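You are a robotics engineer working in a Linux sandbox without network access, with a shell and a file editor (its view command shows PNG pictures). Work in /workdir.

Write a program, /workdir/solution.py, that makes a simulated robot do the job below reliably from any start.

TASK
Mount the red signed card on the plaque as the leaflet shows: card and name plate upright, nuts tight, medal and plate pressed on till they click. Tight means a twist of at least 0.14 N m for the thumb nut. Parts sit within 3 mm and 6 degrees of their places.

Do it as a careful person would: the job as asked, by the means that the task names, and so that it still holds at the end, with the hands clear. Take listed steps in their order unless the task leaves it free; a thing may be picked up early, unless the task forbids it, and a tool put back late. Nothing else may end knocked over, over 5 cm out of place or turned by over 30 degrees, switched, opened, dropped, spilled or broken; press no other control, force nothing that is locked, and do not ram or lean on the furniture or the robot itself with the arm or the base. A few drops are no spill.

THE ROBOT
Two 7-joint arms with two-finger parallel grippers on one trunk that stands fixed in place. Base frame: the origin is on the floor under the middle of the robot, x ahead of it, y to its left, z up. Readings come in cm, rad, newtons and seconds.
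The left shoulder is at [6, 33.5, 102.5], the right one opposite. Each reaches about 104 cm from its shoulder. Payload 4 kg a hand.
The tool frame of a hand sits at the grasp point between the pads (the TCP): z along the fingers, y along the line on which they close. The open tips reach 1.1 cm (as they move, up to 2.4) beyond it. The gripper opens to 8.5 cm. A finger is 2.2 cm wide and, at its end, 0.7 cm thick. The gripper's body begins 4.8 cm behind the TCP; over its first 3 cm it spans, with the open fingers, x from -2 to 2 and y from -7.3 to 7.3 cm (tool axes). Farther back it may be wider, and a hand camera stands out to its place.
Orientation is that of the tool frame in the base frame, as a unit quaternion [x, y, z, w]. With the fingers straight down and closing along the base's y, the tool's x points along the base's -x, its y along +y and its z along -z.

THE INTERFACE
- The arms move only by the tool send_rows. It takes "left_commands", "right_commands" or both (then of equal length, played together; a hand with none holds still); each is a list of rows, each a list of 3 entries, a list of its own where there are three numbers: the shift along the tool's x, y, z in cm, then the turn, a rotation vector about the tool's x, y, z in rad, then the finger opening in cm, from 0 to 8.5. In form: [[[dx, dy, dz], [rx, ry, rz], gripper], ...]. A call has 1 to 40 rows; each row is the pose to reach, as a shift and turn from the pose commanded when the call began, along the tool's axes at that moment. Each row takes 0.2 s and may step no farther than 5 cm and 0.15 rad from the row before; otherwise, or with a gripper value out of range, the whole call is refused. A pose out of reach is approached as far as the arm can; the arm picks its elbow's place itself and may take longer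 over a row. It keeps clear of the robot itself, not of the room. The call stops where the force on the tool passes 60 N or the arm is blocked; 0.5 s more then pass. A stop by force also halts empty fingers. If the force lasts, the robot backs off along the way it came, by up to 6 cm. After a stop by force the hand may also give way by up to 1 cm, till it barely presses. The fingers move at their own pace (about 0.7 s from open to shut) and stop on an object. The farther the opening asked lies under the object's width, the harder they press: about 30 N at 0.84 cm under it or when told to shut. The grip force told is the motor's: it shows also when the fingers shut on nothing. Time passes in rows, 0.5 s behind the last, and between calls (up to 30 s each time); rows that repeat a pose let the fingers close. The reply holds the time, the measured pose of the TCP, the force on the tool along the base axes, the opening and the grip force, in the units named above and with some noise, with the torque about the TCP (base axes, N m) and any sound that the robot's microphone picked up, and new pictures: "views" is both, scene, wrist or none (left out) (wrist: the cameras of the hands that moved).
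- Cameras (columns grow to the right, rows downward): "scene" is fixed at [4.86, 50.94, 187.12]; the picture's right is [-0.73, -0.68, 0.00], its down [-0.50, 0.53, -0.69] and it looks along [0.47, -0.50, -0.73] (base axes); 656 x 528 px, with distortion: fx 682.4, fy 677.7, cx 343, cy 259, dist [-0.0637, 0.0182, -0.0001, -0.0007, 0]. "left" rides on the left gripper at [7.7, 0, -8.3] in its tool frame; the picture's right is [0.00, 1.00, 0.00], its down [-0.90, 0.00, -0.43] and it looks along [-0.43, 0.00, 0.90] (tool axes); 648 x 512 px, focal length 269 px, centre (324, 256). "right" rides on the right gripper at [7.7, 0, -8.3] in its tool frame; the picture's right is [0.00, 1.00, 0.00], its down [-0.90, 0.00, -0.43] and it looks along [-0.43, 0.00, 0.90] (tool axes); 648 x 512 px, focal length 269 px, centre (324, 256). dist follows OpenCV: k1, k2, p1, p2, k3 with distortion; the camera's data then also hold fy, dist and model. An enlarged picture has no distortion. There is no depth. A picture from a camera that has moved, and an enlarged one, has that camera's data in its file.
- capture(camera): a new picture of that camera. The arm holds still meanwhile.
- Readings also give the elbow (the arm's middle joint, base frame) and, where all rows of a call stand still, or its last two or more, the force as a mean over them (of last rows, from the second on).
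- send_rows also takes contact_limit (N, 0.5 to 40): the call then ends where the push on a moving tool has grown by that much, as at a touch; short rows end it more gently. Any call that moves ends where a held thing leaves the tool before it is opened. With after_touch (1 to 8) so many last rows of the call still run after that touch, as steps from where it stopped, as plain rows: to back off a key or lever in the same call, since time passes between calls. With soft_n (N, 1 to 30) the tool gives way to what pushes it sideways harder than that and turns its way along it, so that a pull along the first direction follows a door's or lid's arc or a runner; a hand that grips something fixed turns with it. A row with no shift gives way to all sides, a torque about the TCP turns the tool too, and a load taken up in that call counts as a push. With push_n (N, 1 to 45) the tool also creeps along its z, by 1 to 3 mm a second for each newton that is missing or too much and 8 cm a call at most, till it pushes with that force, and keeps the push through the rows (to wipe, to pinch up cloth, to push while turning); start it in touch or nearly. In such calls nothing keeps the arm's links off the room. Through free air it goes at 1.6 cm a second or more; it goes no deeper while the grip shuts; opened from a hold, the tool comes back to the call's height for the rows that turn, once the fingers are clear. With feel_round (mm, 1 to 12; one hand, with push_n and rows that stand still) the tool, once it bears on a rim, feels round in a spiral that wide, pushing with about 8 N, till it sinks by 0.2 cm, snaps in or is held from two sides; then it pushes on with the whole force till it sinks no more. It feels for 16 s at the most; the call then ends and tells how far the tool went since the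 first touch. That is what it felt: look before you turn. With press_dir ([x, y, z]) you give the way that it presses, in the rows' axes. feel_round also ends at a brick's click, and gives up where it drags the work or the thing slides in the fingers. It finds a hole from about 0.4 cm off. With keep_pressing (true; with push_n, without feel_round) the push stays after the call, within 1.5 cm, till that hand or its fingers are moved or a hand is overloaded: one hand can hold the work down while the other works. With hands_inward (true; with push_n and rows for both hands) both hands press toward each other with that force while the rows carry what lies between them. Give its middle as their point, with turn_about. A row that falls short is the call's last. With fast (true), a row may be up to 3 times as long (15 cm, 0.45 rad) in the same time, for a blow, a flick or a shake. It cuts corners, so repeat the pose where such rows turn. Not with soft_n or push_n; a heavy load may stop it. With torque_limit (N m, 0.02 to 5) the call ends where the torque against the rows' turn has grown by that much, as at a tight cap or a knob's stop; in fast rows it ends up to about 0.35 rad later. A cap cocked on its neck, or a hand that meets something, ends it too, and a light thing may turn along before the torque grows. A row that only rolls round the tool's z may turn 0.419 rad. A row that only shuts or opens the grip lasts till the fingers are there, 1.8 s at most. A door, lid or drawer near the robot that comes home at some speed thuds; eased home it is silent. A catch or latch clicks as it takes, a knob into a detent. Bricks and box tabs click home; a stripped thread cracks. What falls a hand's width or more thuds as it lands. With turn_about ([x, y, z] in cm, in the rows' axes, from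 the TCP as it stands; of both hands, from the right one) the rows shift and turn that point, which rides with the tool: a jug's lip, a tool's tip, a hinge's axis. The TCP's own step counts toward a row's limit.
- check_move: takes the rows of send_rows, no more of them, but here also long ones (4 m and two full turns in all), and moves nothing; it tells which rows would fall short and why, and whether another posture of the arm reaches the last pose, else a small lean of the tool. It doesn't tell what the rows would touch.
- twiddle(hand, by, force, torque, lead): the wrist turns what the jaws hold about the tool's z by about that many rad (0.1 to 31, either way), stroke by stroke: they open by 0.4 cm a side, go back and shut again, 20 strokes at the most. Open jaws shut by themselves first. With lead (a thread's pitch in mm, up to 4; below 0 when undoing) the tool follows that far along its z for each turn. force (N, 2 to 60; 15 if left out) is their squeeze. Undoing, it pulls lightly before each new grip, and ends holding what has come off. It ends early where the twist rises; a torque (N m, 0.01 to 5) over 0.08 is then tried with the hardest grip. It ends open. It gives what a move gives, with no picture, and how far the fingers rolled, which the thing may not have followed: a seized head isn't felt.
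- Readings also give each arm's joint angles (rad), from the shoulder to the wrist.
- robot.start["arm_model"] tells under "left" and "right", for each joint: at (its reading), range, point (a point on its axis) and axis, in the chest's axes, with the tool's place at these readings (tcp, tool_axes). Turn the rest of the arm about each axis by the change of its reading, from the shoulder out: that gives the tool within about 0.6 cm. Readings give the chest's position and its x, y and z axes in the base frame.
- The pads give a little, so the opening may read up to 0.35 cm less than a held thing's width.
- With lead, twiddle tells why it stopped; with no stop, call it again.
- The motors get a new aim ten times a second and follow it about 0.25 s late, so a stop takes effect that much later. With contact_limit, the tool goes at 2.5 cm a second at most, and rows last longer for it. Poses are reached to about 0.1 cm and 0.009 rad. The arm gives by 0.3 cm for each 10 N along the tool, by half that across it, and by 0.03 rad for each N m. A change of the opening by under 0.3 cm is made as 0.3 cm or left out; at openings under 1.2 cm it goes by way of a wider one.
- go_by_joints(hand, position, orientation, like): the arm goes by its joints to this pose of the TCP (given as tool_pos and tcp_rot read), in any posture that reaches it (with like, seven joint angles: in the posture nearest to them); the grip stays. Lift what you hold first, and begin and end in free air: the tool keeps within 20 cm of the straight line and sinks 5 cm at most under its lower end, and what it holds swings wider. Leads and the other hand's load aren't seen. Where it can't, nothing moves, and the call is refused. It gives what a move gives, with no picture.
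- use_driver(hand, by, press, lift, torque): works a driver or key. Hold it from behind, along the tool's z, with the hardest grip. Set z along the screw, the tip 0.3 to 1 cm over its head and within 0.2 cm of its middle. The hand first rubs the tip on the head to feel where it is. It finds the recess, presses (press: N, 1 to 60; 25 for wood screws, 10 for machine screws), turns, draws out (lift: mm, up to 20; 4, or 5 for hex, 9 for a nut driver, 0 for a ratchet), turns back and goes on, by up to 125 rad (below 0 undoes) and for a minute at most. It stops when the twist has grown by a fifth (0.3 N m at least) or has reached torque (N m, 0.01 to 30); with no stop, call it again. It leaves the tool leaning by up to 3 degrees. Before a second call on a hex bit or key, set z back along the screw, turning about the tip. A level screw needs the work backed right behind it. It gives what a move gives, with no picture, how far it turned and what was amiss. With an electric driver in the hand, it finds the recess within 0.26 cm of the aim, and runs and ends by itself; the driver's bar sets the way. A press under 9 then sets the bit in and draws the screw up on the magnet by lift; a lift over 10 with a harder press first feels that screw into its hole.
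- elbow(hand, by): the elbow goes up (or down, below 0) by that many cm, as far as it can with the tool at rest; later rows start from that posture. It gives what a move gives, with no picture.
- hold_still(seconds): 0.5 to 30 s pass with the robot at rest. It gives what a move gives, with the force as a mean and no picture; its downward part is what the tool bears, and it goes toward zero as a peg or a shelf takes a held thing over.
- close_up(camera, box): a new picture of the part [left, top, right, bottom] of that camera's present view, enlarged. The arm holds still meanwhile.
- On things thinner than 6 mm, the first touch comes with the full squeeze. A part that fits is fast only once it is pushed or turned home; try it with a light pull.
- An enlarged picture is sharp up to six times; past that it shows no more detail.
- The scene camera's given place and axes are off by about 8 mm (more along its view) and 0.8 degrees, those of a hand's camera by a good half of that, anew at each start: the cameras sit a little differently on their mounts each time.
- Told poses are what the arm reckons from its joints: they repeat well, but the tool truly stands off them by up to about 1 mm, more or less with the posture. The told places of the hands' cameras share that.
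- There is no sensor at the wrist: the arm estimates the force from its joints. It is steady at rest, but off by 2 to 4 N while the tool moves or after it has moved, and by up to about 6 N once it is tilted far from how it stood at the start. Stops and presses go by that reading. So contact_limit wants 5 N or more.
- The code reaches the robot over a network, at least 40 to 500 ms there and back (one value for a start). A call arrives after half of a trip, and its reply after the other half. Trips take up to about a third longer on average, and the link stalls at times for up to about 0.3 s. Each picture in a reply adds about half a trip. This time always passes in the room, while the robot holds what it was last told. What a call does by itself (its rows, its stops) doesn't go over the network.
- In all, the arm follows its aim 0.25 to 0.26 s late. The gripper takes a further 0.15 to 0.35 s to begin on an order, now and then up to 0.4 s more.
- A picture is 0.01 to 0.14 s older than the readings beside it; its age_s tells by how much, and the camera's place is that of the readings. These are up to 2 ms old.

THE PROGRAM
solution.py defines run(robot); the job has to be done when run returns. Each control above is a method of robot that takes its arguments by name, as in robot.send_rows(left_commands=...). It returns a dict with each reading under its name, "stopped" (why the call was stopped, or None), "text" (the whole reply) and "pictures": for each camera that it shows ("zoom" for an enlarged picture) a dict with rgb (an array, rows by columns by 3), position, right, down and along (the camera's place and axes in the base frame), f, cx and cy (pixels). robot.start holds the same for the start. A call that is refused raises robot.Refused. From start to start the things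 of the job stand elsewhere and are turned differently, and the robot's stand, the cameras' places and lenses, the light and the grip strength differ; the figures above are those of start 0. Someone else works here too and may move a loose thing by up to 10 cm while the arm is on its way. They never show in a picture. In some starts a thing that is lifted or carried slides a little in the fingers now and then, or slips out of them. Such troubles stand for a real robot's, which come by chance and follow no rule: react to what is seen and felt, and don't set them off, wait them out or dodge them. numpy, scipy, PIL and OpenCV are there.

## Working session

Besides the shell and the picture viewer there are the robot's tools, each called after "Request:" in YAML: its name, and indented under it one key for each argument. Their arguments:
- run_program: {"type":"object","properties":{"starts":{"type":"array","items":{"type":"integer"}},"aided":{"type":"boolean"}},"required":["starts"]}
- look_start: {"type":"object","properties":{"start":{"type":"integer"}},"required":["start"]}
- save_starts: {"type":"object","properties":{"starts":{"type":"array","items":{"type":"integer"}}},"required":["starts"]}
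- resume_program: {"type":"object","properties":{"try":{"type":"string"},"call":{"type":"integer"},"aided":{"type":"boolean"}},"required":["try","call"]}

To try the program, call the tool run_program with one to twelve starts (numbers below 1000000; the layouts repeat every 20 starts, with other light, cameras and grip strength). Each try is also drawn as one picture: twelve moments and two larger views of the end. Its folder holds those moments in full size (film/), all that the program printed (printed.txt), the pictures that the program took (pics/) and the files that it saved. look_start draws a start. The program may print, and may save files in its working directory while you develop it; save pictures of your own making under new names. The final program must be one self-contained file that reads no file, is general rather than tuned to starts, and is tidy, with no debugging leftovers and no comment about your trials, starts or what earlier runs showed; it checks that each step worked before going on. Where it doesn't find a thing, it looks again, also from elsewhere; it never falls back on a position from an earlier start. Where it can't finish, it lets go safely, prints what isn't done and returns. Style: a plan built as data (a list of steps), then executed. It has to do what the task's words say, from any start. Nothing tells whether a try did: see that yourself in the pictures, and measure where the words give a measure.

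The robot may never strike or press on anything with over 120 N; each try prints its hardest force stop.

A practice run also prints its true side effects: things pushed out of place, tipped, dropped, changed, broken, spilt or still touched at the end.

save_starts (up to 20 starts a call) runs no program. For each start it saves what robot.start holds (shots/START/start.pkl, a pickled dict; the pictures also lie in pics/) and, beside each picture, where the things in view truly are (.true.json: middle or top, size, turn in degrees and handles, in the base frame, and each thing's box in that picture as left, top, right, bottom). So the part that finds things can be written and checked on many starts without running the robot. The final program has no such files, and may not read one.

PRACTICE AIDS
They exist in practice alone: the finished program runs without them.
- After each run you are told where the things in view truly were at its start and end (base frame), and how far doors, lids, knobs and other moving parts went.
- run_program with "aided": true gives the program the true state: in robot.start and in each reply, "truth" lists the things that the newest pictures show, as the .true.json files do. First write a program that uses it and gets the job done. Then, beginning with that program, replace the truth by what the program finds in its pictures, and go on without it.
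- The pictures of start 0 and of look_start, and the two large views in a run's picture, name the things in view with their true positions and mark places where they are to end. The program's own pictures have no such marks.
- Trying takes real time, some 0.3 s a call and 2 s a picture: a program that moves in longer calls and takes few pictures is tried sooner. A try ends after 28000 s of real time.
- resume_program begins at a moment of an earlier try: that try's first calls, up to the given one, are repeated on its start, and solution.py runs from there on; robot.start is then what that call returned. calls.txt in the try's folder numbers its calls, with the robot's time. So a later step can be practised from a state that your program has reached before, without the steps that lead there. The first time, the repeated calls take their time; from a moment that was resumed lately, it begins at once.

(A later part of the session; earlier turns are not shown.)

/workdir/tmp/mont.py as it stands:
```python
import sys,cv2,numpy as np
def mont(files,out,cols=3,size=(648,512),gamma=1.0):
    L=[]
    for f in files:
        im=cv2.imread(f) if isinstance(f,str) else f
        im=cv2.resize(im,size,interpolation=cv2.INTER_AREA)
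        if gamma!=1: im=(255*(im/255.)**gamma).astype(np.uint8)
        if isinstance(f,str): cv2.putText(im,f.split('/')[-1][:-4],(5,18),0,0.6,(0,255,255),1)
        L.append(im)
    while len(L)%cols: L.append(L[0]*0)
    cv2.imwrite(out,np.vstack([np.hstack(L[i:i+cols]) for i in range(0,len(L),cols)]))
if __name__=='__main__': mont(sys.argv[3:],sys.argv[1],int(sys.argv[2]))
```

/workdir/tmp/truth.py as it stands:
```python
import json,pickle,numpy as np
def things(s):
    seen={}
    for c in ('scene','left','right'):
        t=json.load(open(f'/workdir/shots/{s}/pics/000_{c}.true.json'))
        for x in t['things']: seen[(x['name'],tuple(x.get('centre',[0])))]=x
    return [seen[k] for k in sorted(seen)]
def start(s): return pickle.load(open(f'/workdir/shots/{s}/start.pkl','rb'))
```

```bash
cd /workdir && cat src/90_hands.py src/95_job.py dev/log.py dev/stress.py
```

```text
# ---------------------------------------------------------------------------------------------
# Handling
# ---------------------------------------------------------------------------------------------

HOVER = 1.3                      # how far over its counterpart a part waits while the hand takes aim
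TOUCH = 10.0                     # push at which a lowered thing has landed
DRAG = 7.0                       # push under which a thing follows the fingertips
PRESS = 36.0                     # push that sends the medal or the plate home
THREAD_LEAD, TIGHT = 1.0, 0.22   # mm a turn, N m


@dataclass
class Seat:
    """Where a part belongs on the plaque.

    entry: how far above that it first meets its counterpart
    proud: how far above that a corner may seem to stand when the part is home
    """
    kind: Kind
    pose: np.ndarray
    entry: float
    proud: float = 0.4


class Hands:
    """Takes things up, lays them down, and fits them."""

    def __init__(self, bench, motion, eyes, planner):
        self.bench, self.motion, self.eyes, self.planner = bench, motion, eyes, planner

    def disturb(self, thing):
        """Note that a thing is about to move, so that it is measured afresh."""
        thing.seen_by, self.eyes.overview = None, []

    def reach_round(self, thing, way):
        """Bring the open fingers to either side of a thing."""
        arm, tool = way.arm, thing.pose @ inverse(way.held)
        above = arm.within_reach(tool @ shift(z=-APPROACH), 0.2)
        self.motion.go(arm, above, self.planner.opening_round(thing, tool, way.width))
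        thing.pose = self.eyes.confirm(arm, thing)
        tool = thing.pose @ inverse(way.held)
        self.disturb(thing)
        arm.move(tool @ shift(z=-1.8))
        arm.move(tool, step=0.25, contact_limit=TOUCH)
        if apart(arm.measured, tool)[0] > 0.2:
            dbg('blocked', (inverse(tool) @ arm.measured)[:3, 3], arm.force)  #DBG
            arm.move(above)
            raise arm.fail(f"the fingers did not get round the {thing.kind.name}", tool)

    def pick(self, thing, way):
        arm = way.arm
        self.reach_round(thing, way)
        arm.fingers(max(0.0, way.width - thing.kind.squeeze))
        miss = (inverse(arm.measured) @ thing.pose - way.held)[:3, 3]
        arm.holding, arm.held, arm.width = thing, shift(miss[0], 0, miss[2]) @ way.held, way.width
        dbg('grip', thing.kind.name, arm.name, arm.measured, 'open', arm.opening, 'N', arm.squeeze, 'miss', miss, 'F', arm.force)  #DBG
        if not arm.grips() or abs(arm.opening - way.width) > min(0.3, 0.8 * way.width):
            tool = arm.pose
            self.let_go(arm)
            raise arm.fail(f"the fingers did not close properly on the {thing.kind.name}", tool)
        arm.move(arm.within_reach(shift(z=1.6) @ arm.pose, 0.2), step=0.6)
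        self.eyes.check_hold(arm)

    def let_go(self, arm):
        """Open the fingers and draw them back along themselves."""
        thing, arm.holding = arm.holding, None
        thing.pose = arm.pose @ arm.held
        arm.fingers(self.planner.opening_round(thing, arm.pose, max(arm.opening, arm.width)))
        self.draw_back(arm)

    def draw_back(self, arm):
        arm.move(arm.within_reach(arm.pose @ shift(z=-APPROACH), 0.1), step=1.5)

    def set_down(self, arm, sink):
        """Lower what is held by so much or until it lands, and let go of it."""
        arm.move(shift(z=-sink - 0.03) @ arm.pose, step=0.2, contact_limit=TOUCH)
        dbg('laid', arm.pose @ arm.held, 'tool', arm.pose, 'F', arm.force)  #DBG
        self.let_go(arm)

    def lay_down(self, arm, goal):
        self.motion.go(arm, shift(z=1.6) @ goal @ inverse(arm.held))
        self.eyes.check_hold(arm)
        hull = arm.holding.kind.shape.hull
        self.set_down(arm, apply(arm.pose @ arm.held, hull)[:, 2].min() - apply(goal, hull)[:, 2].min())

    def put_aside(self, arm):
        """Lay what is held on a rest or, with no way to one, right where the hand is."""
        thing = arm.holding
        arm.move(arm.within_reach(shift(z=1.5) @ arm.pose, 0.2), step=1.0)
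        thing.pose = arm.pose @ arm.held
        hold = Transfer(arm, arm.held, arm.width)
        for way, _ in islice(self.planner.lay_downs(thing, [(0.0, hold)]), 3):
            try:
                return self.lay_down(arm, way.goal)
            except Setback:
                if not (arm.holding and arm.grips()):
                    raise
        thing.pose = arm.pose @ arm.held
        return self.set_down(arm, thing.pose[2, 3] - self.bench.resting(thing, thing.pose)[2, 3])

    def free_hands(self):
        """After a setback: lay down what is still held, and note where something was lost."""
        for arm in self.motion.arms:
            if arm.holding and arm.grips():
                self.put_aside(arm)
            elif arm.holding:
                thing, arm.holding = arm.holding, None
                thing.pose, self.bench.plaque.seen_by = self.bench.resting(thing, arm.pose @ arm.held), None
                self.draw_back(arm)

    def drag(self, thing, way):
        """Set the shut fingertips on a thing and slide it along."""
        arm, tool = way.arm, thing.pose @ inverse(way.held)
        self.motion.go(arm, arm.within_reach(shift(z=1.6) @ tool, 0.2), 0.0)
        self.disturb(thing)
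        arm.failures.append(tool)
        arm.move(shift(z=-0.6 - 3.0 * np.sin(tilt(thing.pose)) * thing.kind.is_broad) @ tool, step=0.12, contact_limit=DRAG)
        dbg('drag from', (arm.measured - tool)[:3, 3], 'F', arm.force)  #DBG
        arm.move(shift(*(way.goal - thing.pose)[:2, 3]) @ arm.pose, step=0.41, push_n=DRAG)
        dbg('drag to', (arm.measured - tool)[:3, 3], 'F', arm.force)  #DBG
        thing.pose, self.bench.plaque.seen_by = way.goal, None
        self.draw_back(arm)

    def insert(self, arm, seat, goal):
        """Lower the held part into its place, which `goal` gives in the plaque's frame."""
        board, kind = self.bench.plaque, seat.kind

        def tool_at(rise):
            return board.pose @ shift(z=rise) @ goal @ inverse(arm.held)

        def has_entered(share):
            """Whether the part has gone in by a share of its way; a nut need only stand on its stud."""
            rise = arm.position[2] - tool_at(0)[2, 3]
            dbg('insert', kind.name, 'rise', rise, 'off', (arm.measured - tool_at(rise))[:2, 3], 'F', arm.force, 'N', arm.squeeze)  #DBG
            arm.expect_load()
            return rise < (seat.entry + 0.15 if kind is nut else seat.entry * (1 - share))

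        self.motion.go(arm, arm.within_reach(tool_at(seat.entry + HOVER), 0.5))
        for _ in range(3):
            if not self.eyes.check_hold(arm):
                raise arm.fail(f"the {kind.name} cannot be made out in the fingers")
            arm.holding.pose = arm.pose @ arm.held
            self.bench.move_plaque(self.eyes.confirm(arm, board, LEVEL, self.bench.parts()))
            if self.bench.room(tool_at(0.3), arm.opening, (arm.holding,)) < 0:
                raise Setback(f"the {kind.name} has slid too far in the fingers")
            if kind is nut and (lean(arm.held) > 0.07 or abs(arm.held[0, 3]) > 0.16):
                raise Setback("the thumb nut sits askew in the fingers")
            arm.move(tool_at(seat.entry + 0.4), step=1.5)
            arm.rest()
            arm.follow(arm.line(tool_at(seat.entry + 0.4), tool_at(-0.12), 0.12), contact_limit=TOUCH)
            if has_entered(0.5):
                return
            arm.send([arm.pose] * 2, arm.grip, push_n=TOUCH, feel_round=3, press_dir=(-UP @ arm.pose[:3, :3]).tolist())
            if has_entered(0.25):
                return
            arm.move(tool_at(seat.entry + HOVER), step=1.0)
        raise arm.fail(f"the {kind.name} does not go into its place")

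    def screw_down(self, arm, thing):
        """Turn the nut between the fingers down its stud until it is tight."""
        arm.holding = None
        try:
            for _ in range(4):
                reply = arm.call("twiddle", hand=arm.name, by=31.0, lead=THREAD_LEAD, torque=TIGHT)
                thing.pose = arm.measured @ arm.held
                dbg('twiddle', thing.pose, 'open', arm.opening, 'F', arm.force, reply['fingers rolled'])  #DBG
                if reply["stopped"]:
                    break
        finally:
            arm.grip = arm.opening
            self.draw_back(arm)
        if "torque asked" not in (reply["stopped"] or ""):
            raise arm.fail("the thumb nut did not come tight")

    def press_home(self, thing):
        """Push a part straight down with the shut fingertips."""
        _, way = self.planner.pressing(thing, thing.pose, thing.pose[:3, 3])
        if way is None:
            raise Setback(f"no hand can press on the {thing.kind.name}")
        arm, tool = way.arm, thing.pose @ inverse(way.held)
        self.motion.go(arm, shift(z=1.0) @ tool, 0.0)
        self.disturb(thing)
        arm.move(shift(z=-2.0) @ tool, step=0.1, contact_limit=PRESS)
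        dbg('press', arm.name, 'sank', tool[2, 3] - arm.position[2], 'F', arm.force, arm.clicks)  #DBG
        self.draw_back(arm)
        arm.rest()


# ---------------------------------------------------------------------------------------------
# The job
# ---------------------------------------------------------------------------------------------

class Job:
    """The actions that the steps of the plan are made of."""

    def __init__(self, robot):
        self.bench = Bench()
        self.motion = Motion(robot, self.bench)
        self.eyes = Eyes(self.bench, self.motion)
        self.planner = Planner(self.bench, self.motion.arms)
        self.hands = Hands(self.bench, self.motion, self.eyes, self.planner)

    def get_ready(self):
        self.motion.get_ready()

    def calibrate(self):
        self.eyes.find_table()
        self.eyes.find_fixture(leaflet)
        for arm in self.motion.arms:
            self.eyes.calibrate(arm)

    def survey(self):
        """Find everything on the table."""
        board = self.bench.plaque
        self.bench.things = [board, *self.bench.all(leaflet)]
        self.eyes.locate(board)
        self.bench.table = board.pose[2, 3] - plaque.height
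        self.eyes.overview = []
        for kind in (leaflet, frame_rest, card_rest):
            self.eyes.find_fixture(kind)
        for kind in (card, other_card, medal, plate, cover, bed, nut, nut, nut, nut):
            self.bench.things.append(self.eyes.search(Thing(kind, np.eye(4))))
        self.bench.keep_off_walls(self.motion.arms[1].shoulder)

    def place_of(self, seat):
        """The seat's pose in the base frame; the card's goes halfway with the bed's play on the studs."""
        place = self.bench.plaque.pose @ seat.pose
        if seat.kind is card:
            return shift(*(self.bench.all(bed)[0].pose - place)[:2, 3] / 2) @ place
        return place

    def misfit(self, thing, seat):
        """How far a part is from its seat: sideways, upward at its highest corner, and by its turn."""
        error = inverse(self.place_of(seat)) @ thing.pose
        period = 2 * np.pi / thing.kind.alike
        error = error @ turn(z=-period * round(heading(error) / period))
        angle = np.arccos(np.clip(error[2, 2], -1, 1)) if thing.kind is nut else np.linalg.norm(rotvec(error))
        return np.linalg.norm(error[:2, 3]), apply(error, thing.kind.shape.hull)[:, 2].max(), angle

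    def is_begun(self, thing, seat):
        """Whether a part already stands in its seat; one that is to be screwed or pressed need not be home."""
        aside, rise, angle = self.misfit(thing, seat)
        highest = {nut: seat.entry + 0.15, medal: seat.entry - 0.1, plate: seat.entry - 0.1}.get(seat.kind, seat.proud)
        return aside < 0.25 and angle < 0.1 and rise < highest

    def part_for(self, seat):
        """The loose part to use for a seat: one that has strayed, else the one that lies best."""
        def effort(thing):
            if thing.seen_by is None or np.linalg.norm(thing.middle - self.bench.plaque.middle) < PLAQUE.radius:
                return -1.0 / (1.0 + self.misfit(thing, seat)[0])
            return min(self.planner.onto_seat(thing, thing.pose, self.place_of(seat))[0], 99.0 - thing.pose[2, 2])

        loose = [thing for thing in self.bench.all(seat.kind) if thing.seat is None]
        return min(loose, key=effort) if len(loose) > 1 else loose[0]

    def bring(self, seat):
        """Get a part into its seat; gives the part, and the arm if that still holds it."""
        thing, board = self.part_for(seat), self.bench.plaque
        for _ in range(10):
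            if thing.seen_by is None:
                self.eyes.locate(thing)
            if board.seen_by is None:
                self.eyes.locate_plaque(self.motion.nearest(board.middle))
            if self.is_begun(thing, seat):
                return thing, None
            way = self.planner.next_transfer(thing, self.place_of(seat))
            dbg('plan', thing.kind.name, way.arm.name, 'final' if way.final else 'relay' if way.width else 'drag', 'w', way.width, 'held', way.held, 'pick', thing.pose @ inverse(way.held), 'place', way.goal @ inverse(way.held))  #DBG
            if way.final and board.seen_by is not way.arm:
                self.eyes.locate_plaque(way.arm)
            elif thing.seen_by is not way.arm:
                self.eyes.locate(thing, way.arm)
            elif way.final:
                self.hands.pick(thing, way)
                self.hands.insert(way.arm, seat, inverse(board.pose) @ way.goal)
                return thing, way.arm
            elif way.width:
                self.hands.pick(thing, way)
                self.hands.lay_down(way.arm, way.goal)
            else:
                self.hands.drag(thing, way)
        raise Setback(f"the {seat.kind.name} could not be brought to its place")

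    def accept(self, thing, seat, arm=None, proud=None):
        """Look whether a part sits home; from then on it counts as one with the plaque."""
        board, kind = self.bench.plaque, seat.kind
        thing.seen_by = None
        self.eyes.locate_plaque(arm or board.seen_by)
        twists = np.arange(3) * 0.17 if kind is nut else (0.0,)
        found = best_fits(kind.shape, [shift(z=rise) @ self.place_of(seat) @ turn(z=twist)
                                       for rise in (0.0, 0.4) for twist in twists], board.views, (0.3, 0.2, *FINE), 1,
                          LEVEL if kind is medal else FREE)[0]
        thing.pose = found.pose
        aside, rise, angle = self.misfit(thing, seat)
        dbg('accept', kind.name, 'score', found.score, 'aside', aside, 'rise', rise, 'deg', np.degrees(angle), (inverse(self.place_of(seat)) @ thing.pose)[:3, 3])  #DBG
        dpic('accept ' + kind.name, board.views, (kind.name, found.pose), ('plaque', board.pose))  #DBG
        if found.score < 0.7 * kind.sure or aside > 0.25 or not -0.3 < rise < (proud or seat.proud) or angle > 0.12:
            raise Setback(f"the {kind.name} does not sit home")
        local = inverse(board.pose) @ found.pose
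        thing.seat = shift(*local[:2, 3], seat.pose[2, 3]) @ turn(z=heading(local))
        self.bench.move_plaque(board.pose)

    def lay_on(self, seat):
        thing, arm = self.bring(seat)
        if arm:
            self.hands.let_go(arm)
        self.accept(thing, seat, arm)

    def screw_on(self, seat):
        thing, arm = self.bring(seat)
        if arm is None:
            way = self.planner.next_transfer(thing, self.place_of(seat))
            arm, way.arm.held = way.arm, way.held
            self.hands.reach_round(thing, way)
        self.hands.screw_down(arm, thing)
        self.accept(thing, seat, arm)

    def press_on(self, seat):
        """Put a part in and press it home; if no click is heard, it has to be seen to lie flush."""
        def clicks():
            return sum(arm.clicks for arm in self.motion.arms)

        before = clicks()
        thing, arm = self.bring(seat)
        if arm:
            self.hands.let_go(arm)
        self.hands.press_home(thing)
        self.accept(thing, seat, arm, None if clicks() > before else 0.15)

    def clear_hands(self):
        for arm in self.motion.arms:
            self.motion.park(arm)


@dataclass
class Step:
    title: str
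    action: object
    arguments: tuple = ()
    tries: int = 12


PLAN = [
    Step("bring the hands in front", Job.get_ready, tries=2),
    Step("calibrate the hands' cameras", Job.calibrate, tries=2),
    Step("find the parts", Job.survey, tries=2),
    Step("set the card bed on the studs", Job.lay_on, (Seat(bed, shift(FRAME_X, 0, 1.2), 2.5),)),
    Step("lay the red card upright in the bed", Job.lay_on, (Seat(card, shift(FRAME_X, 0, 1.1), 0.4, 0.28),)),
    Step("set the cover on the studs", Job.lay_on, (Seat(cover, shift(FRAME_X, 0, 1.8), 1.3),)),
    *[Step(f"screw thumb nut {number} down tight", Job.screw_on, (Seat(nut, shift(*STUDS[index], 3.2), 0.7),))
      for number, index in enumerate((0, 3, 1, 2), 1)],
    Step("press the medal on", Job.press_on, (Seat(medal, shift(*MEDAL_HOLE, 0.8), 0.7),)),
    Step("press the name plate on, upright", Job.press_on, (Seat(plate, shift(*PLATE_SLOT, 0.8), 0.7),)),
    Step("take the hands away", Job.clear_hands, tries=4),
]


def carry_out(job, step):
    """Try a step until it has worked; tell whether it did."""
    checkpoint(job, step)  #DBG
    job.planner.forget_failures()
    for _ in range(step.tries):
        try:
            job.hands.free_hands()
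            step.action(job, *step.arguments)
            return True
        except Setback as setback:
            dbg('SETBACK', setback)  #DBG
            print(f"{step.title}: {setback}")
    return False


def run(robot):
    job = Job(robot)
    for index, step in enumerate(PLAN):
        if not carry_out(job, step):
            carry_out(job, PLAN[-1])
            print("Not done:", "; ".join(left.title for left in PLAN[index:]))
            return
    print("The card is mounted.")
import os,pickle,time,traceback
_LOG=open('log.txt','w'); _S={'n':0,'clock':0,'cap':2700}
class _Cap(BaseException): pass
def _f(x):
    if isinstance(x,np.ndarray) and x.shape==(4,4): return '[%.2f %.2f %.2f|%.1f° t%.1f°]'%(*x[:3,3],np.degrees(heading(x)),np.degrees(np.arccos(np.clip(x[2,2],-1,1))))
    if isinstance(x,np.ndarray): return '['+' '.join('%.3f'%v for v in x.ravel())+']'
    if isinstance(x,(float,np.floating)): return '%.2f'%x
    return str(x)
def dbg(*a): print('%4.0f #%d'%(_S['clock'],_S['n']),*map(_f,a),file=_LOG,flush=True)
def dpic(tag,views,*pairs):
    os.makedirs('dbg',exist_ok=True)
    pickle.dump(dict(views=[dict(png=cv2.imencode('.png',v.rgb)[1],f=v.focal,c=v.middle,tool=v.tool,camera=v.camera,opening=v.opening) for v in views],pairs=[(k,p) for k,p in pairs]),open('dbg/%04d_%s.pkl'%(_S['n'],tag.replace(' ','_')),'wb'))
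def _shared(robot): return {'robot':robot,**{k:v for k,v in globals().items() if isinstance(v,(Kind,Shape)) or (isinstance(v,type) and v.__module__==Job.__module__)}}
def checkpoint(job,step):
    index=[s is step for s in PLAN].index(True); dbg('STEP',index,step.title)
    ids={id(v):k for k,v in _shared(job.motion.arms[0].robot).items()}
    class P(pickle.Pickler):
        def persistent_id(s,o): return ids.get(id(o))
    with open('state_%d_%d.pkl'%(index,_S['n']),'wb') as f: P(f).dump(job)
def _resume(robot,path):
    index,_S['n']=map(int,path[:-4].split('_')[-2:]); names=_shared(robot)
    class U(pickle.Unpickler):
        def persistent_load(s,k): return names[k]
    return U(open(path,'rb')).load(),index
class _Spy:
    def __init__(s,robot): s._r=robot; s.start=robot.start; s.Refused=robot.Refused
    def __getattr__(s,name):
        def call(**k):
            if _S['clock']>_S['cap']: raise _Cap()
            try: r=getattr(s._r,name)(**k)
            except s.Refused as e: dbg('REFUSED',name,e); raise
            _S['n']+=1; _S['clock']=r.get('clock',_S['clock'])
            odd=[l for l in r['text'].splitlines() if any(w in l for w in('reach','sound','hear','click','thud','crack','left the','stopped','slid','slip','first touch'))]
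            if odd: dbg('   >',name,' | '.join(odd).split('; the commanded pose')[0].replace('the force on the tool changed by as much as was asked','TOUCH')[:200],*[l for l in odd[1:] if 'stopped' not in l])
            return r
        return call
_run=run
def run(robot):
    t=time.time()
    try: _run(_Spy(robot))
    except _Cap: dbg('CAP'); print('CAPPED')
    except Exception: dbg(traceback.format_exc()); print(traceback.format_exc()[-400:])
    dbg('END real',time.time()-t,'cpu',time.process_time())
# practice only: lets parts fall at random moments, to exercise the recovery
import random,zlib
_rng=random.Random(zlib.crc32(os.getcwd().encode())); _S['cap']=2300
_BUDGET={'card bed':2,'red card':2,'cover':2,'thumb nut':3,'medal':3,'name plate':3}
_J={}
_spy_get=_Spy.__getattr__
def _truth(r):
    t=r.get('truth'); t=t.get('things') if isinstance(t,dict) else t
    return t or []
def _get(s,name):
    call=_spy_get(s,name)
    if name=='close_up':
        def look(**k):
            r=call(**k); _J['truth']=_truth(r); return r
        return look
    if name!='send_rows' or 'job' not in _J: return call
    def send(**k):
        key=[x for x in k if x.endswith('_commands')][0]; arm=[a for a in _J['job'].motion.arms if key.startswith(a.name)][0]; rows=k[key]
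        if arm.holding and len(k)==1 and len(rows)>=4 and _BUDGET.get(arm.holding.kind.name,0)>0 and _J.get('free',0)<=0 and _rng.random()<min(.75,len(rows)/16):
            _BUDGET[arm.holding.kind.name]-=1; i=_rng.randrange(len(rows)); g=rows[0][2]
            cut=[list(r) for r in (rows+[rows[-1]]*3)[:i+3]]
            for r in cut[i:]: r[2]=min(8.5,arm.width+1.0)
            call(**{key:cut}); r=call(**{key:[[[0,0,0],[0,0,0],min(8.5,arm.width+1.0)]]})
            r['stopped']='the held thing left the tool'; r[arm.name+'_grasp_force']=0.1; arm.grip=min(8.5,arm.width+1.0)
            dbg('FORCED DROP',arm.holding.kind.name,'row',i,'of',len(rows),'tool',np.array(r[arm.name+'_tool_pos']))
            return r
        return call(**k)
    return send
_Spy.__getattr__=_get
_NAMES={'card bed':'card bed','red card':'signed card','cover':'acrylic cover','thumb nut':'thumb nut','medal':'football medal','name plate':'name plate'}
_inspect=Eyes.inspect
def _insp(self,thing,point,arm=None):
    ok=_inspect(self,thing,point,arm)
    T=[t for t in _J.get('truth',[]) if t['name']==_NAMES.get(thing.kind.name) and 'centre' in t]
    if T and _S['clock']>0:
        t=min(T,key=lambda t:np.linalg.norm(np.subtract(t['centre'],point))); dbg('      truth',ok,t['centre'],'yaw',t.get('yaw'),'tilt',t.get('tilt'))
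    return ok
Eyes.inspect=_insp
def _run(robot):
    job=Job(robot)
    for index,step in enumerate(PLAN):
        if index in (7,8,9): continue
        if index==3: _J['job']=job
        if not carry_out(job,step):
            dbg('GAVE UP'); print('GAVE UP',step.title)
            if index<3: return
            if index<6:
                _BUDGET['thumb nut']=0
                for step in PLAN[10:]: carry_out(job,step)
                return
```

```bash
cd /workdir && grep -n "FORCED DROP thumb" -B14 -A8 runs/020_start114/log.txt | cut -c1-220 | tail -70
```

```text
111- 714 #340 plan cover left final w 7.00 held [0.00 0.00 1.11|-90.0° t180.0°] pick [32.61 0.64 99.38|-62.4° t179.7°] place [32.54 0.58 98.09|-92.7° t179.6°]
112- 719 #343 confirm cover [0.006 0.007 -0.013] [-0.054 -0.034 -0.039] joint 0.71 own 0.76
113- 725 #346 grip cover left [32.55 0.64 99.41|-62.5° t179.7°] open 6.99 N 36.20 miss [0.023 -0.059 0.038] F [0.500 -1.600 0.200]
114- 728 #349 hold cover FIRM 0.73[0.004 0.005 0.002]-0.10 0.73[0.003 0.004 0.009]-0.17
115- 734 #352 hold cover FIRM 0.78[-0.002 -0.001 0.004]-0.07 0.79[-0.004 -0.002 0.011]-0.10
116- 738 #354 confirm plaque [0.003 -0.008 -0.006] [0.004 0.003 -0.003] joint 0.60 own 0.58
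117- 746 #357 insert cover rise -0.01 off [-0.000 0.047] F [-0.400 -2.800 1.600] N 36.20
118- 758 #365 plaque left [36.52 0.36 95.16|-2.9° t0.4°] 0.69
119- 758 #365 accept cover score 0.68 aside 0.07 rise 0.06 deg 0.45 [0.044 -0.057 0.011]
120- 758 #365 STEP 6 screw thumb nut 1 down tight
121- 758 #365 plan thumb nut left final w 2.06 held [-0.00 0.00 1.42|-30.0° t180.0°] pick [30.70 31.66 96.74|-16.0° t179.9°] place [29.95 -4.99 99.83|-62.9° t179.6°]
122- 764 #368 confirm thumb nut [0.008 0.002 -0.055] [0.111 0.043 0.424] joint 0.80 own 0.71
123- 770 #371 grip thumb nut left [30.73 31.62 96.79|-15.4° t179.7°] open 1.99 N 32.80 miss [-0.025 -0.025 0.107] F [0.500 -2.100 3.500]
124- 774 #374 hold thumb nut FIRM 0.85[0.022 0.006 0.001]0.01 0.86[0.005 0.007 0.027]0.04
125: 778 #376 FORCED DROP thumb nut row 3 of 16 tool [30.490 20.390 100.880]
126- 780 #377 SETBACK the thumb nut has slipped out of the fingers
127- 790 #384 inspect left thumb nut [30.483 20.396 94.888] -> [28.12 18.06 93.10|68.0° t80.3°] fit 0.32 colour 0.16 above -1.08
128- 790 #384       truth False [30.5, 25.1, 94.5] yaw -83.00 tilt 0
129- 819 #397 sighting thumb nut 0.66 [30.45 25.19 94.58|0.0° t0.0°]
130- 832 #404 inspect left thumb nut [30.450 25.192 94.582] -> [30.52 25.11 95.23|-8.2° t0.1°] fit 0.83 colour 0.77 above 0.85
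131- 832 #404       truth True [30.5, 25.1, 94.5] yaw -83.00 tilt 0
132- 843 #410 plaque left [36.57 0.38 95.16|-2.8° t0.4°] 0.62
133- 843 #410 plan thumb nut left final w 2.06 held [0.00 0.00 1.42|0.0° t180.0°] pick [30.51 25.11 96.65|-8.2° t179.9°] place [30.01 -4.99 99.83|-62.8° t179.6°]
134- 851 #414 confirm thumb nut [0.004 0.003 -0.024] [-0.023 0.056 0.154] joint 0.79 own 0.70
135- 857 #417 grip thumb nut left [30.57 25.09 96.60|-7.8° t179.6°] open 2.04 N 32.10 miss [-0.045 -0.018 -0.020] F [-0.900 -2.100 1.700]
136- 860 #420 hold thumb nut FIRM 0.88[0.021 0.005 0.000]0.02 0.88[0.030 0.005 -0.014]0.40
137: 864 #422 FORCED DROP thumb nut row 0 of 15 tool [30.510 25.130 101.460]
138- 866 #423 SETBACK the thumb nut has slipped out of the fingers
139- 877 #430 inspect left thumb nut [30.477 25.132 94.883] -> [30.46 25.16 95.27|12.0° t0.1°] fit 0.82 colour 0.78 above 0.89
140- 877 #430       truth True [30.5, 25.2, 94.5] yaw -64.00 tilt 0
141- 888 #436 plaque left [36.48 0.34 95.19|-2.9° t0.4°] 0.58
142- 888 #436 plan thumb nut left final w 2.06 held [-0.00 0.00 1.42|-30.0° t180.0°] pick [30.46 25.15 96.69|-18.0° t179.9°] place [29.92 -5.01 99.86|-62.9° t179.6°]
143- 896 #440 confirm thumb nut [0.008 0.009 -0.047] [-0.051 -0.039 -0.217] joint 0.80 own 0.67
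144- 903 #443 grip thumb nut left [30.41 25.16 96.66|-18.1° t180.0°] open 2.08 N 40.50 miss [0.056 -0.024 0.017] F [-0.100 -1.300 1.300]
145- 906 #446 hold thumb nut FIRM 0.85[-0.057 0.006 -0.002]-0.02 0.86[-0.058 0.006 -0.003]-0.20
146- 912 #448    > send_rows heard: thud
147: 912 #448 FORCED DROP thumb nut row 9 of 15 tool [30.010 0.500 101.870]
148- 913 #449 SETBACK the thumb nut has slipped out of the fingers
149- 923 #456 inspect left thumb nut [30.000 0.480 98.109] -> [32.22 2.33 96.08|92.3° t88.5°] fit 0.37 colour 0.13 above 2.03
150- 923 #456       truth False [30.6, 13.6, 93.7] yaw -21.00 tilt 0
151- 952 #469 sighting thumb nut 0.26 [69.03 -15.96 94.58|0.0° t0.0°]
152- 961 #475 inspect right thumb nut [69.029 -15.956 94.582] -> [68.47 -16.22 98.44|0.9° t94.3°] fit 0.32 colour 0.25 above 4.40
153- 961 #475       truth False [45.4, 11.5, 93.7] yaw 90.00 tilt 0
154- 961 #475 sighting thumb nut 0.25 [69.25 39.69 94.58|0.0° t0.0°]
155- 980 #482 inspect left thumb nut [69.248 39.691 94.582] -> [70.18 39.52 93.36|2.9° t93.1°] fit 0.37 colour 0.25 above -0.68
```

```bash
cd /workdir && grep -n "FORCED DROP medal" -B8 -A22 runs/020_start101/log.txt | cut -c1-220 | tail -70; cat tmp/dv.py tmp/st.py tmp/ed.py
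```

```text
159- 999 #449 accept thumb nut score 0.52 aside 0.03 rise 0.16 deg 3.03 [-0.005 0.028 0.108]
160- 999 #449 STEP 10 press the medal on
161- 999 #449 plan medal right final w 3.60 held [0.00 0.00 1.57|-75.0° t180.0°] pick [31.92 -30.35 97.22|15.3° t179.5°] place [42.53 -19.20 97.43|8.2° t179.7°]
162-1012 #456 plaque right [39.57 -13.78 95.20|-96.4° t0.3°] 0.60
163-1012 #456 plan medal right final w 3.60 held [0.00 0.00 1.57|-75.0° t180.0°] pick [31.92 -30.35 97.22|15.3° t179.5°] place [42.58 -19.16 97.57|8.6° t179.7°]
164-1017 #459 confirm medal [-0.003 0.000 0.013] [-0.175 -0.003 -0.154] joint 0.78 own 0.79
165-1023 #462 grip medal right [31.96 -30.39 97.24|15.4° t179.1°] open 3.51 N 30.20 miss [-0.038 -0.043 0.007] F [-0.300 -0.500 -0.500]
166-1026 #465 hold medal FIRM 0.78[-0.012 0.025 -0.000]-0.03 0.79[-0.049 0.024 0.048]-0.78
167:1030 #467 FORCED DROP medal row 3 of 9 tool [39.060 -22.860 99.560]
168-1031 #468 SETBACK the medal has slipped out of the fingers
169-1040 #475 inspect right medal [39.025 -22.878 96.317] -> [38.49 -24.33 98.44|103.7° t34.5°] fit 0.22 colour 0.11 above 3.81
170-1040 #475       truth False [38.2, -23.8, 94.9] yaw 10.00 tilt 110
171-1067 #489 sighting medal 0.20 [43.30 -12.84 94.89|83.1° t0.0°]
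172-1076 #495 inspect right medal [43.297 -12.838 94.885] -> [45.11 -12.55 96.84|140.4° t34.9°] fit 0.25 colour 0.18 above 2.20
173-1076 #495       truth False [38.2, -23.8, 94.9] yaw 10.00 tilt 110
174-1076 #495 sighting medal 0.18 [43.82 -8.99 94.89|41.5° t0.0°]
175-1089 #501 inspect right medal [43.822 -8.988 94.885] -> [41.78 -8.91 97.24|11.9° t24.1°] fit 0.25 colour 0.18 above 2.60
176-1089 #501       truth False [38.2, -23.8, 94.9] yaw 10.00 tilt 110
177-1089 #501 sighting medal 0.15 [41.72 -11.09 94.89|96.9° t0.0°]
178-1102 #507 inspect right medal [41.722 -11.088 94.885] -> [41.47 -8.89 97.47|151.9° t42.1°] fit 0.26 colour 0.18 above 2.71
179-1102 #507       truth False [38.2, -23.8, 94.9] yaw 10.00 tilt 110
180-1135 #527 sighting medal 0.19 [43.34 -11.24 94.89|41.5° t0.0°]
181-1146 #533 inspect right medal [43.337 -11.243 94.885] -> [42.50 -11.28 99.06|95.9° t25.6°] fit 0.25 colour 0.19 above 4.45
182-1146 #533       truth False [38.2, -23.8, 94.9] yaw 10.00 tilt 110
183-1146 #533 sighting medal 0.18 [43.53 -9.20 94.89|69.2° t0.0°]
184-1159 #539 inspect right medal [43.529 -9.203 94.885] -> [41.56 -8.99 96.74|178.6° t26.2°] fit 0.24 colour 0.19 above 2.12
185-1159 #539       truth False [38.2, -23.8, 94.9] yaw 10.00 tilt 110
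186-1159 #539 sighting medal 0.17 [43.69 -7.04 94.89|138.5° t0.0°]
187-1172 #545 inspect right medal [43.687 -7.043 94.885] -> [41.65 -9.15 96.73|151.4° t29.6°] fit 0.25 colour 0.16 above 2.11
188-1172 #545       truth False [38.2, -23.8, 94.9] yaw 10.00 tilt 110
189-1172 #545 SETBACK the medal is not to be seen
"""dv.py out.png cols pkl... : draws the fitted shapes in the saved debug views"""
from viz import *
import glob
KINDS={k.name:k for k in (plaque,leaflet,frame_rest,card_rest,other_card,bed,card,cover,nut,medal,plate)}
def load(f):
    d=pickle.load(open(f,'rb')); vs=[]
    for e in d['views']:
        rgb=cv2.imdecode(e['png'],1)
        vs.append(View(dict(rgb=rgb,f=e['f'],cx=e['c'][0],cy=e['c'][1]),e['tool'],inverse(e['tool'])@e['camera'],e['opening']))
    return vs,d['pairs']
if __name__=='__main__':
    ims=[]
    for f in sys.argv[3:]:
        sel=None
        if ':' in f: f,sel=f.split(':'); sel=[int(x) for x in sel.split(',')]
        vs,pairs=load(f)
        for i,v in enumerate(vs):
            if sel and i not in sel and i-len(vs) not in sel: continue
            t=f.split('/')[-1][:-4]
            if pairs: ims.append(draw(KINDS[pairs[0][0]].shape,pairs[0][1],v,text=t))
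            else: ims.append(v.rgb[...,::-1].copy())
    mont(ims,sys.argv[1],int(sys.argv[2]))
"""load a pickled job state offline"""
from dv import *
class FakeRobot:
    class Refused(Exception): pass
def state(path):
    names={'robot':FakeRobot(),**{k:v for k,v in vars(core).items()}}
    class U(pickle.Unpickler):
        def persistent_load(s,k): return names[k]
    return U(open(path,'rb')).load()
def fmt(x): return '[%.2f %.2f %.2f|%.1f° t%.1f°]'%(*x[:3,3],np.degrees(heading(x)),np.degrees(np.arccos(np.clip(x[2,2],-1,1))))
def sub(f,a,b,n=1):
    f=f if '/' in f else __import__('glob').glob('/workdir/src/%s*'%f)[0]
    s=open(f).read(); assert s.count(a)>=1,(f,a); assert n==0 or s.count(a)==1,('many',f,a); open(f,'w').write(s.replace(a,b))
def cut(f,a,b,new):
    """replace from the start of a up to (not including) b"""
    f=f if '/' in f else __import__('glob').glob('/workdir/src/%s*'%f)[0]
    s=open(f).read(); assert s.count(a)==1,(s.count(a),f,a); i=s.index(a); j=s.index(b,i+1) if b else len(s); open(f,'w').write(s[:i]+new+s[j:])
```

```bash
cd /workdir && for d in runs/01[5-9]_*; do n=$(grep -c "SETBACK.*slipped\|left the tool" $d/log.txt); echo "$d $(grep "SETBACK.*slipped" $d/log.txt | sed 's/.*SETBACK the //; s/ has slipped.*//' | tr '\n' ',') | SLID: $(grep " SLID " $d/log.txt | awk '{print $4}' | tr '\n' ',')"; done
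```

```text
runs/015_start64  | SLID: 
runs/015_start65 card bed, | SLID: 
runs/016_start65  | SLID: 
runs/017_start60  | SLID: 
runs/017_start66 thumb nut,name plate, | SLID: 
runs/017_start67  | SLID: 
runs/018_start80  | SLID: 
runs/018_start81 cover, | SLID: 
runs/018_start82  | SLID: 
runs/018_start83  | SLID: 
runs/018_start84 thumb nut, | SLID: card,
runs/018_start85 red card,cover,thumb nut, | SLID: 
runs/018_start86  | SLID: 
runs/018_start87  | SLID: 
runs/018_start88 card bed,red card,thumb nut,thumb nut, | SLID: 
runs/018_start89 card bed,red card,cover,thumb nut,thumb nut, | SLID: 
runs/018_start90  | SLID: 
runs/018_start91  | SLID: 
runs/019_start81 name plate, | SLID: thumb,
runs/019_start82  | SLID: 
runs/019_start85 cover, | SLID: 
runs/019_start88  | SLID: name,
runs/019_start92 card bed, | SLID: thumb,
runs/019_start93  | SLID: 
runs/019_start94  | SLID: 
runs/019_start95  | SLID: 
runs/019_start96  | SLID: 
runs/019_start97 red card,red card,red card, | SLID: thumb,thumb,
runs/019_start98  | SLID: red,
runs/019_start99 cover, | SLID: thumb,grep: runs/016_start65/log.txt: No such file or directory
grep: runs/016_start65/log.txt: No such file or directory
grep: runs/016_start65/log.txt: No such file or directory
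```

```bash
cd /workdir && cd tmp && python3 dv.py /tmp/a.png 2 ../runs/020_start101/dbg/0475_inspect_medal.pkl && cat viz.py | head -40
```

```text
import sys,pickle,time; sys.path.insert(0,'/workdir'); sys.path.insert(0,'/workdir/tmp')
import core; from core import *
from truth import things
from mont import mont
np.set_printoptions(precision=3,suppress=True,linewidth=170)
NOM=shift(7.687,0,-8.3)@turn(y=-0.4444)@turn(z=np.pi/2)
def camof(j):
    c=placed(np.eye(4),j['position']); c[:3,:3]=Rotation.from_matrix(np.c_[j['right'],j['down'],j['along']]).as_matrix(); return c
import os
BYTOOL=os.environ.get('BYTOOL')
def V(e,mount=None): return View(e['pic'],e['tool'] if BYTOOL else camof(e['pic'])@inverse(NOM),NOM if mount is None else mount,e['opening'])
def draw(shape,pose,v,crop=True,text=None,size=(648,512),reach=0.06,mag=1.25):
    im=v.rgb[...,::-1].copy()
    P=v.project(apply(pose,shape.hull)); lo,hi=P.min(0),P.max(0)
    if crop:
        k=min(size[0]/(hi-lo)[0],size[1]/(hi-lo)[1])/mag; o=(lo+hi)/2*k-np.array(size)/2
    else: k=size[0]/648;o=np.zeros(2)
    im=cv2.warpAffine(im,np.array([[k,0,-o[0]],[0,k,-o[1]]]),size,flags=cv2.INTER_CUBIC)
    p,a,off,c=find_edges(shape,pose,v,reach)
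    for q,f,cl in zip(v.project(apply(pose,p))*k-o,off,c):
        col=(0,255,0) if abs(f)<reach/2 and cl>0.3 else (0,0,255)
        cv2.circle(im,tuple(int(x) for x in q*16),12,col,-1,cv2.LINE_AA,4)
    if text: cv2.putText(im,text,(4,16),0,.55,(0,255,255),1)
    return im
def tpose(t,dz):
    return shift(*t['centre'])@turn(z=np.radians(t['yaw']))@shift(z=dz)
KN={'walnut plaque':(plaque,-0.1),'card bed':(bed,.6),'acrylic cover':(cover,.3),'signed card':(card,.2),'football medal':(medal,.75),'name plate':(plate,.75),'thumb nut':(nut,.7)}
import re,ast
def truths(s):
    """complete truth of a layout from the aided pictures of a collection"""
    T={}
    for t in things(s%20): T[(t['name'],tuple(np.round(t.get('centre',[0]))))]=t
    try:
        for e in pickle.load(open(f'/workdir/data/d{s}.pkl','rb')):
            tr=e['truth']; tr=tr['things'] if isinstance(tr,dict) else tr
            for t in tr or []:
                if 'yaw' in t and not any(u['name']==t['name'] and np.linalg.norm(np.subtract(u['centre'],t['centre']))<1 for u in T.values()): T[(t['name'],tuple(t['centre']))]=t
    except FileNotFoundError: pass
    return list(T.values())
```

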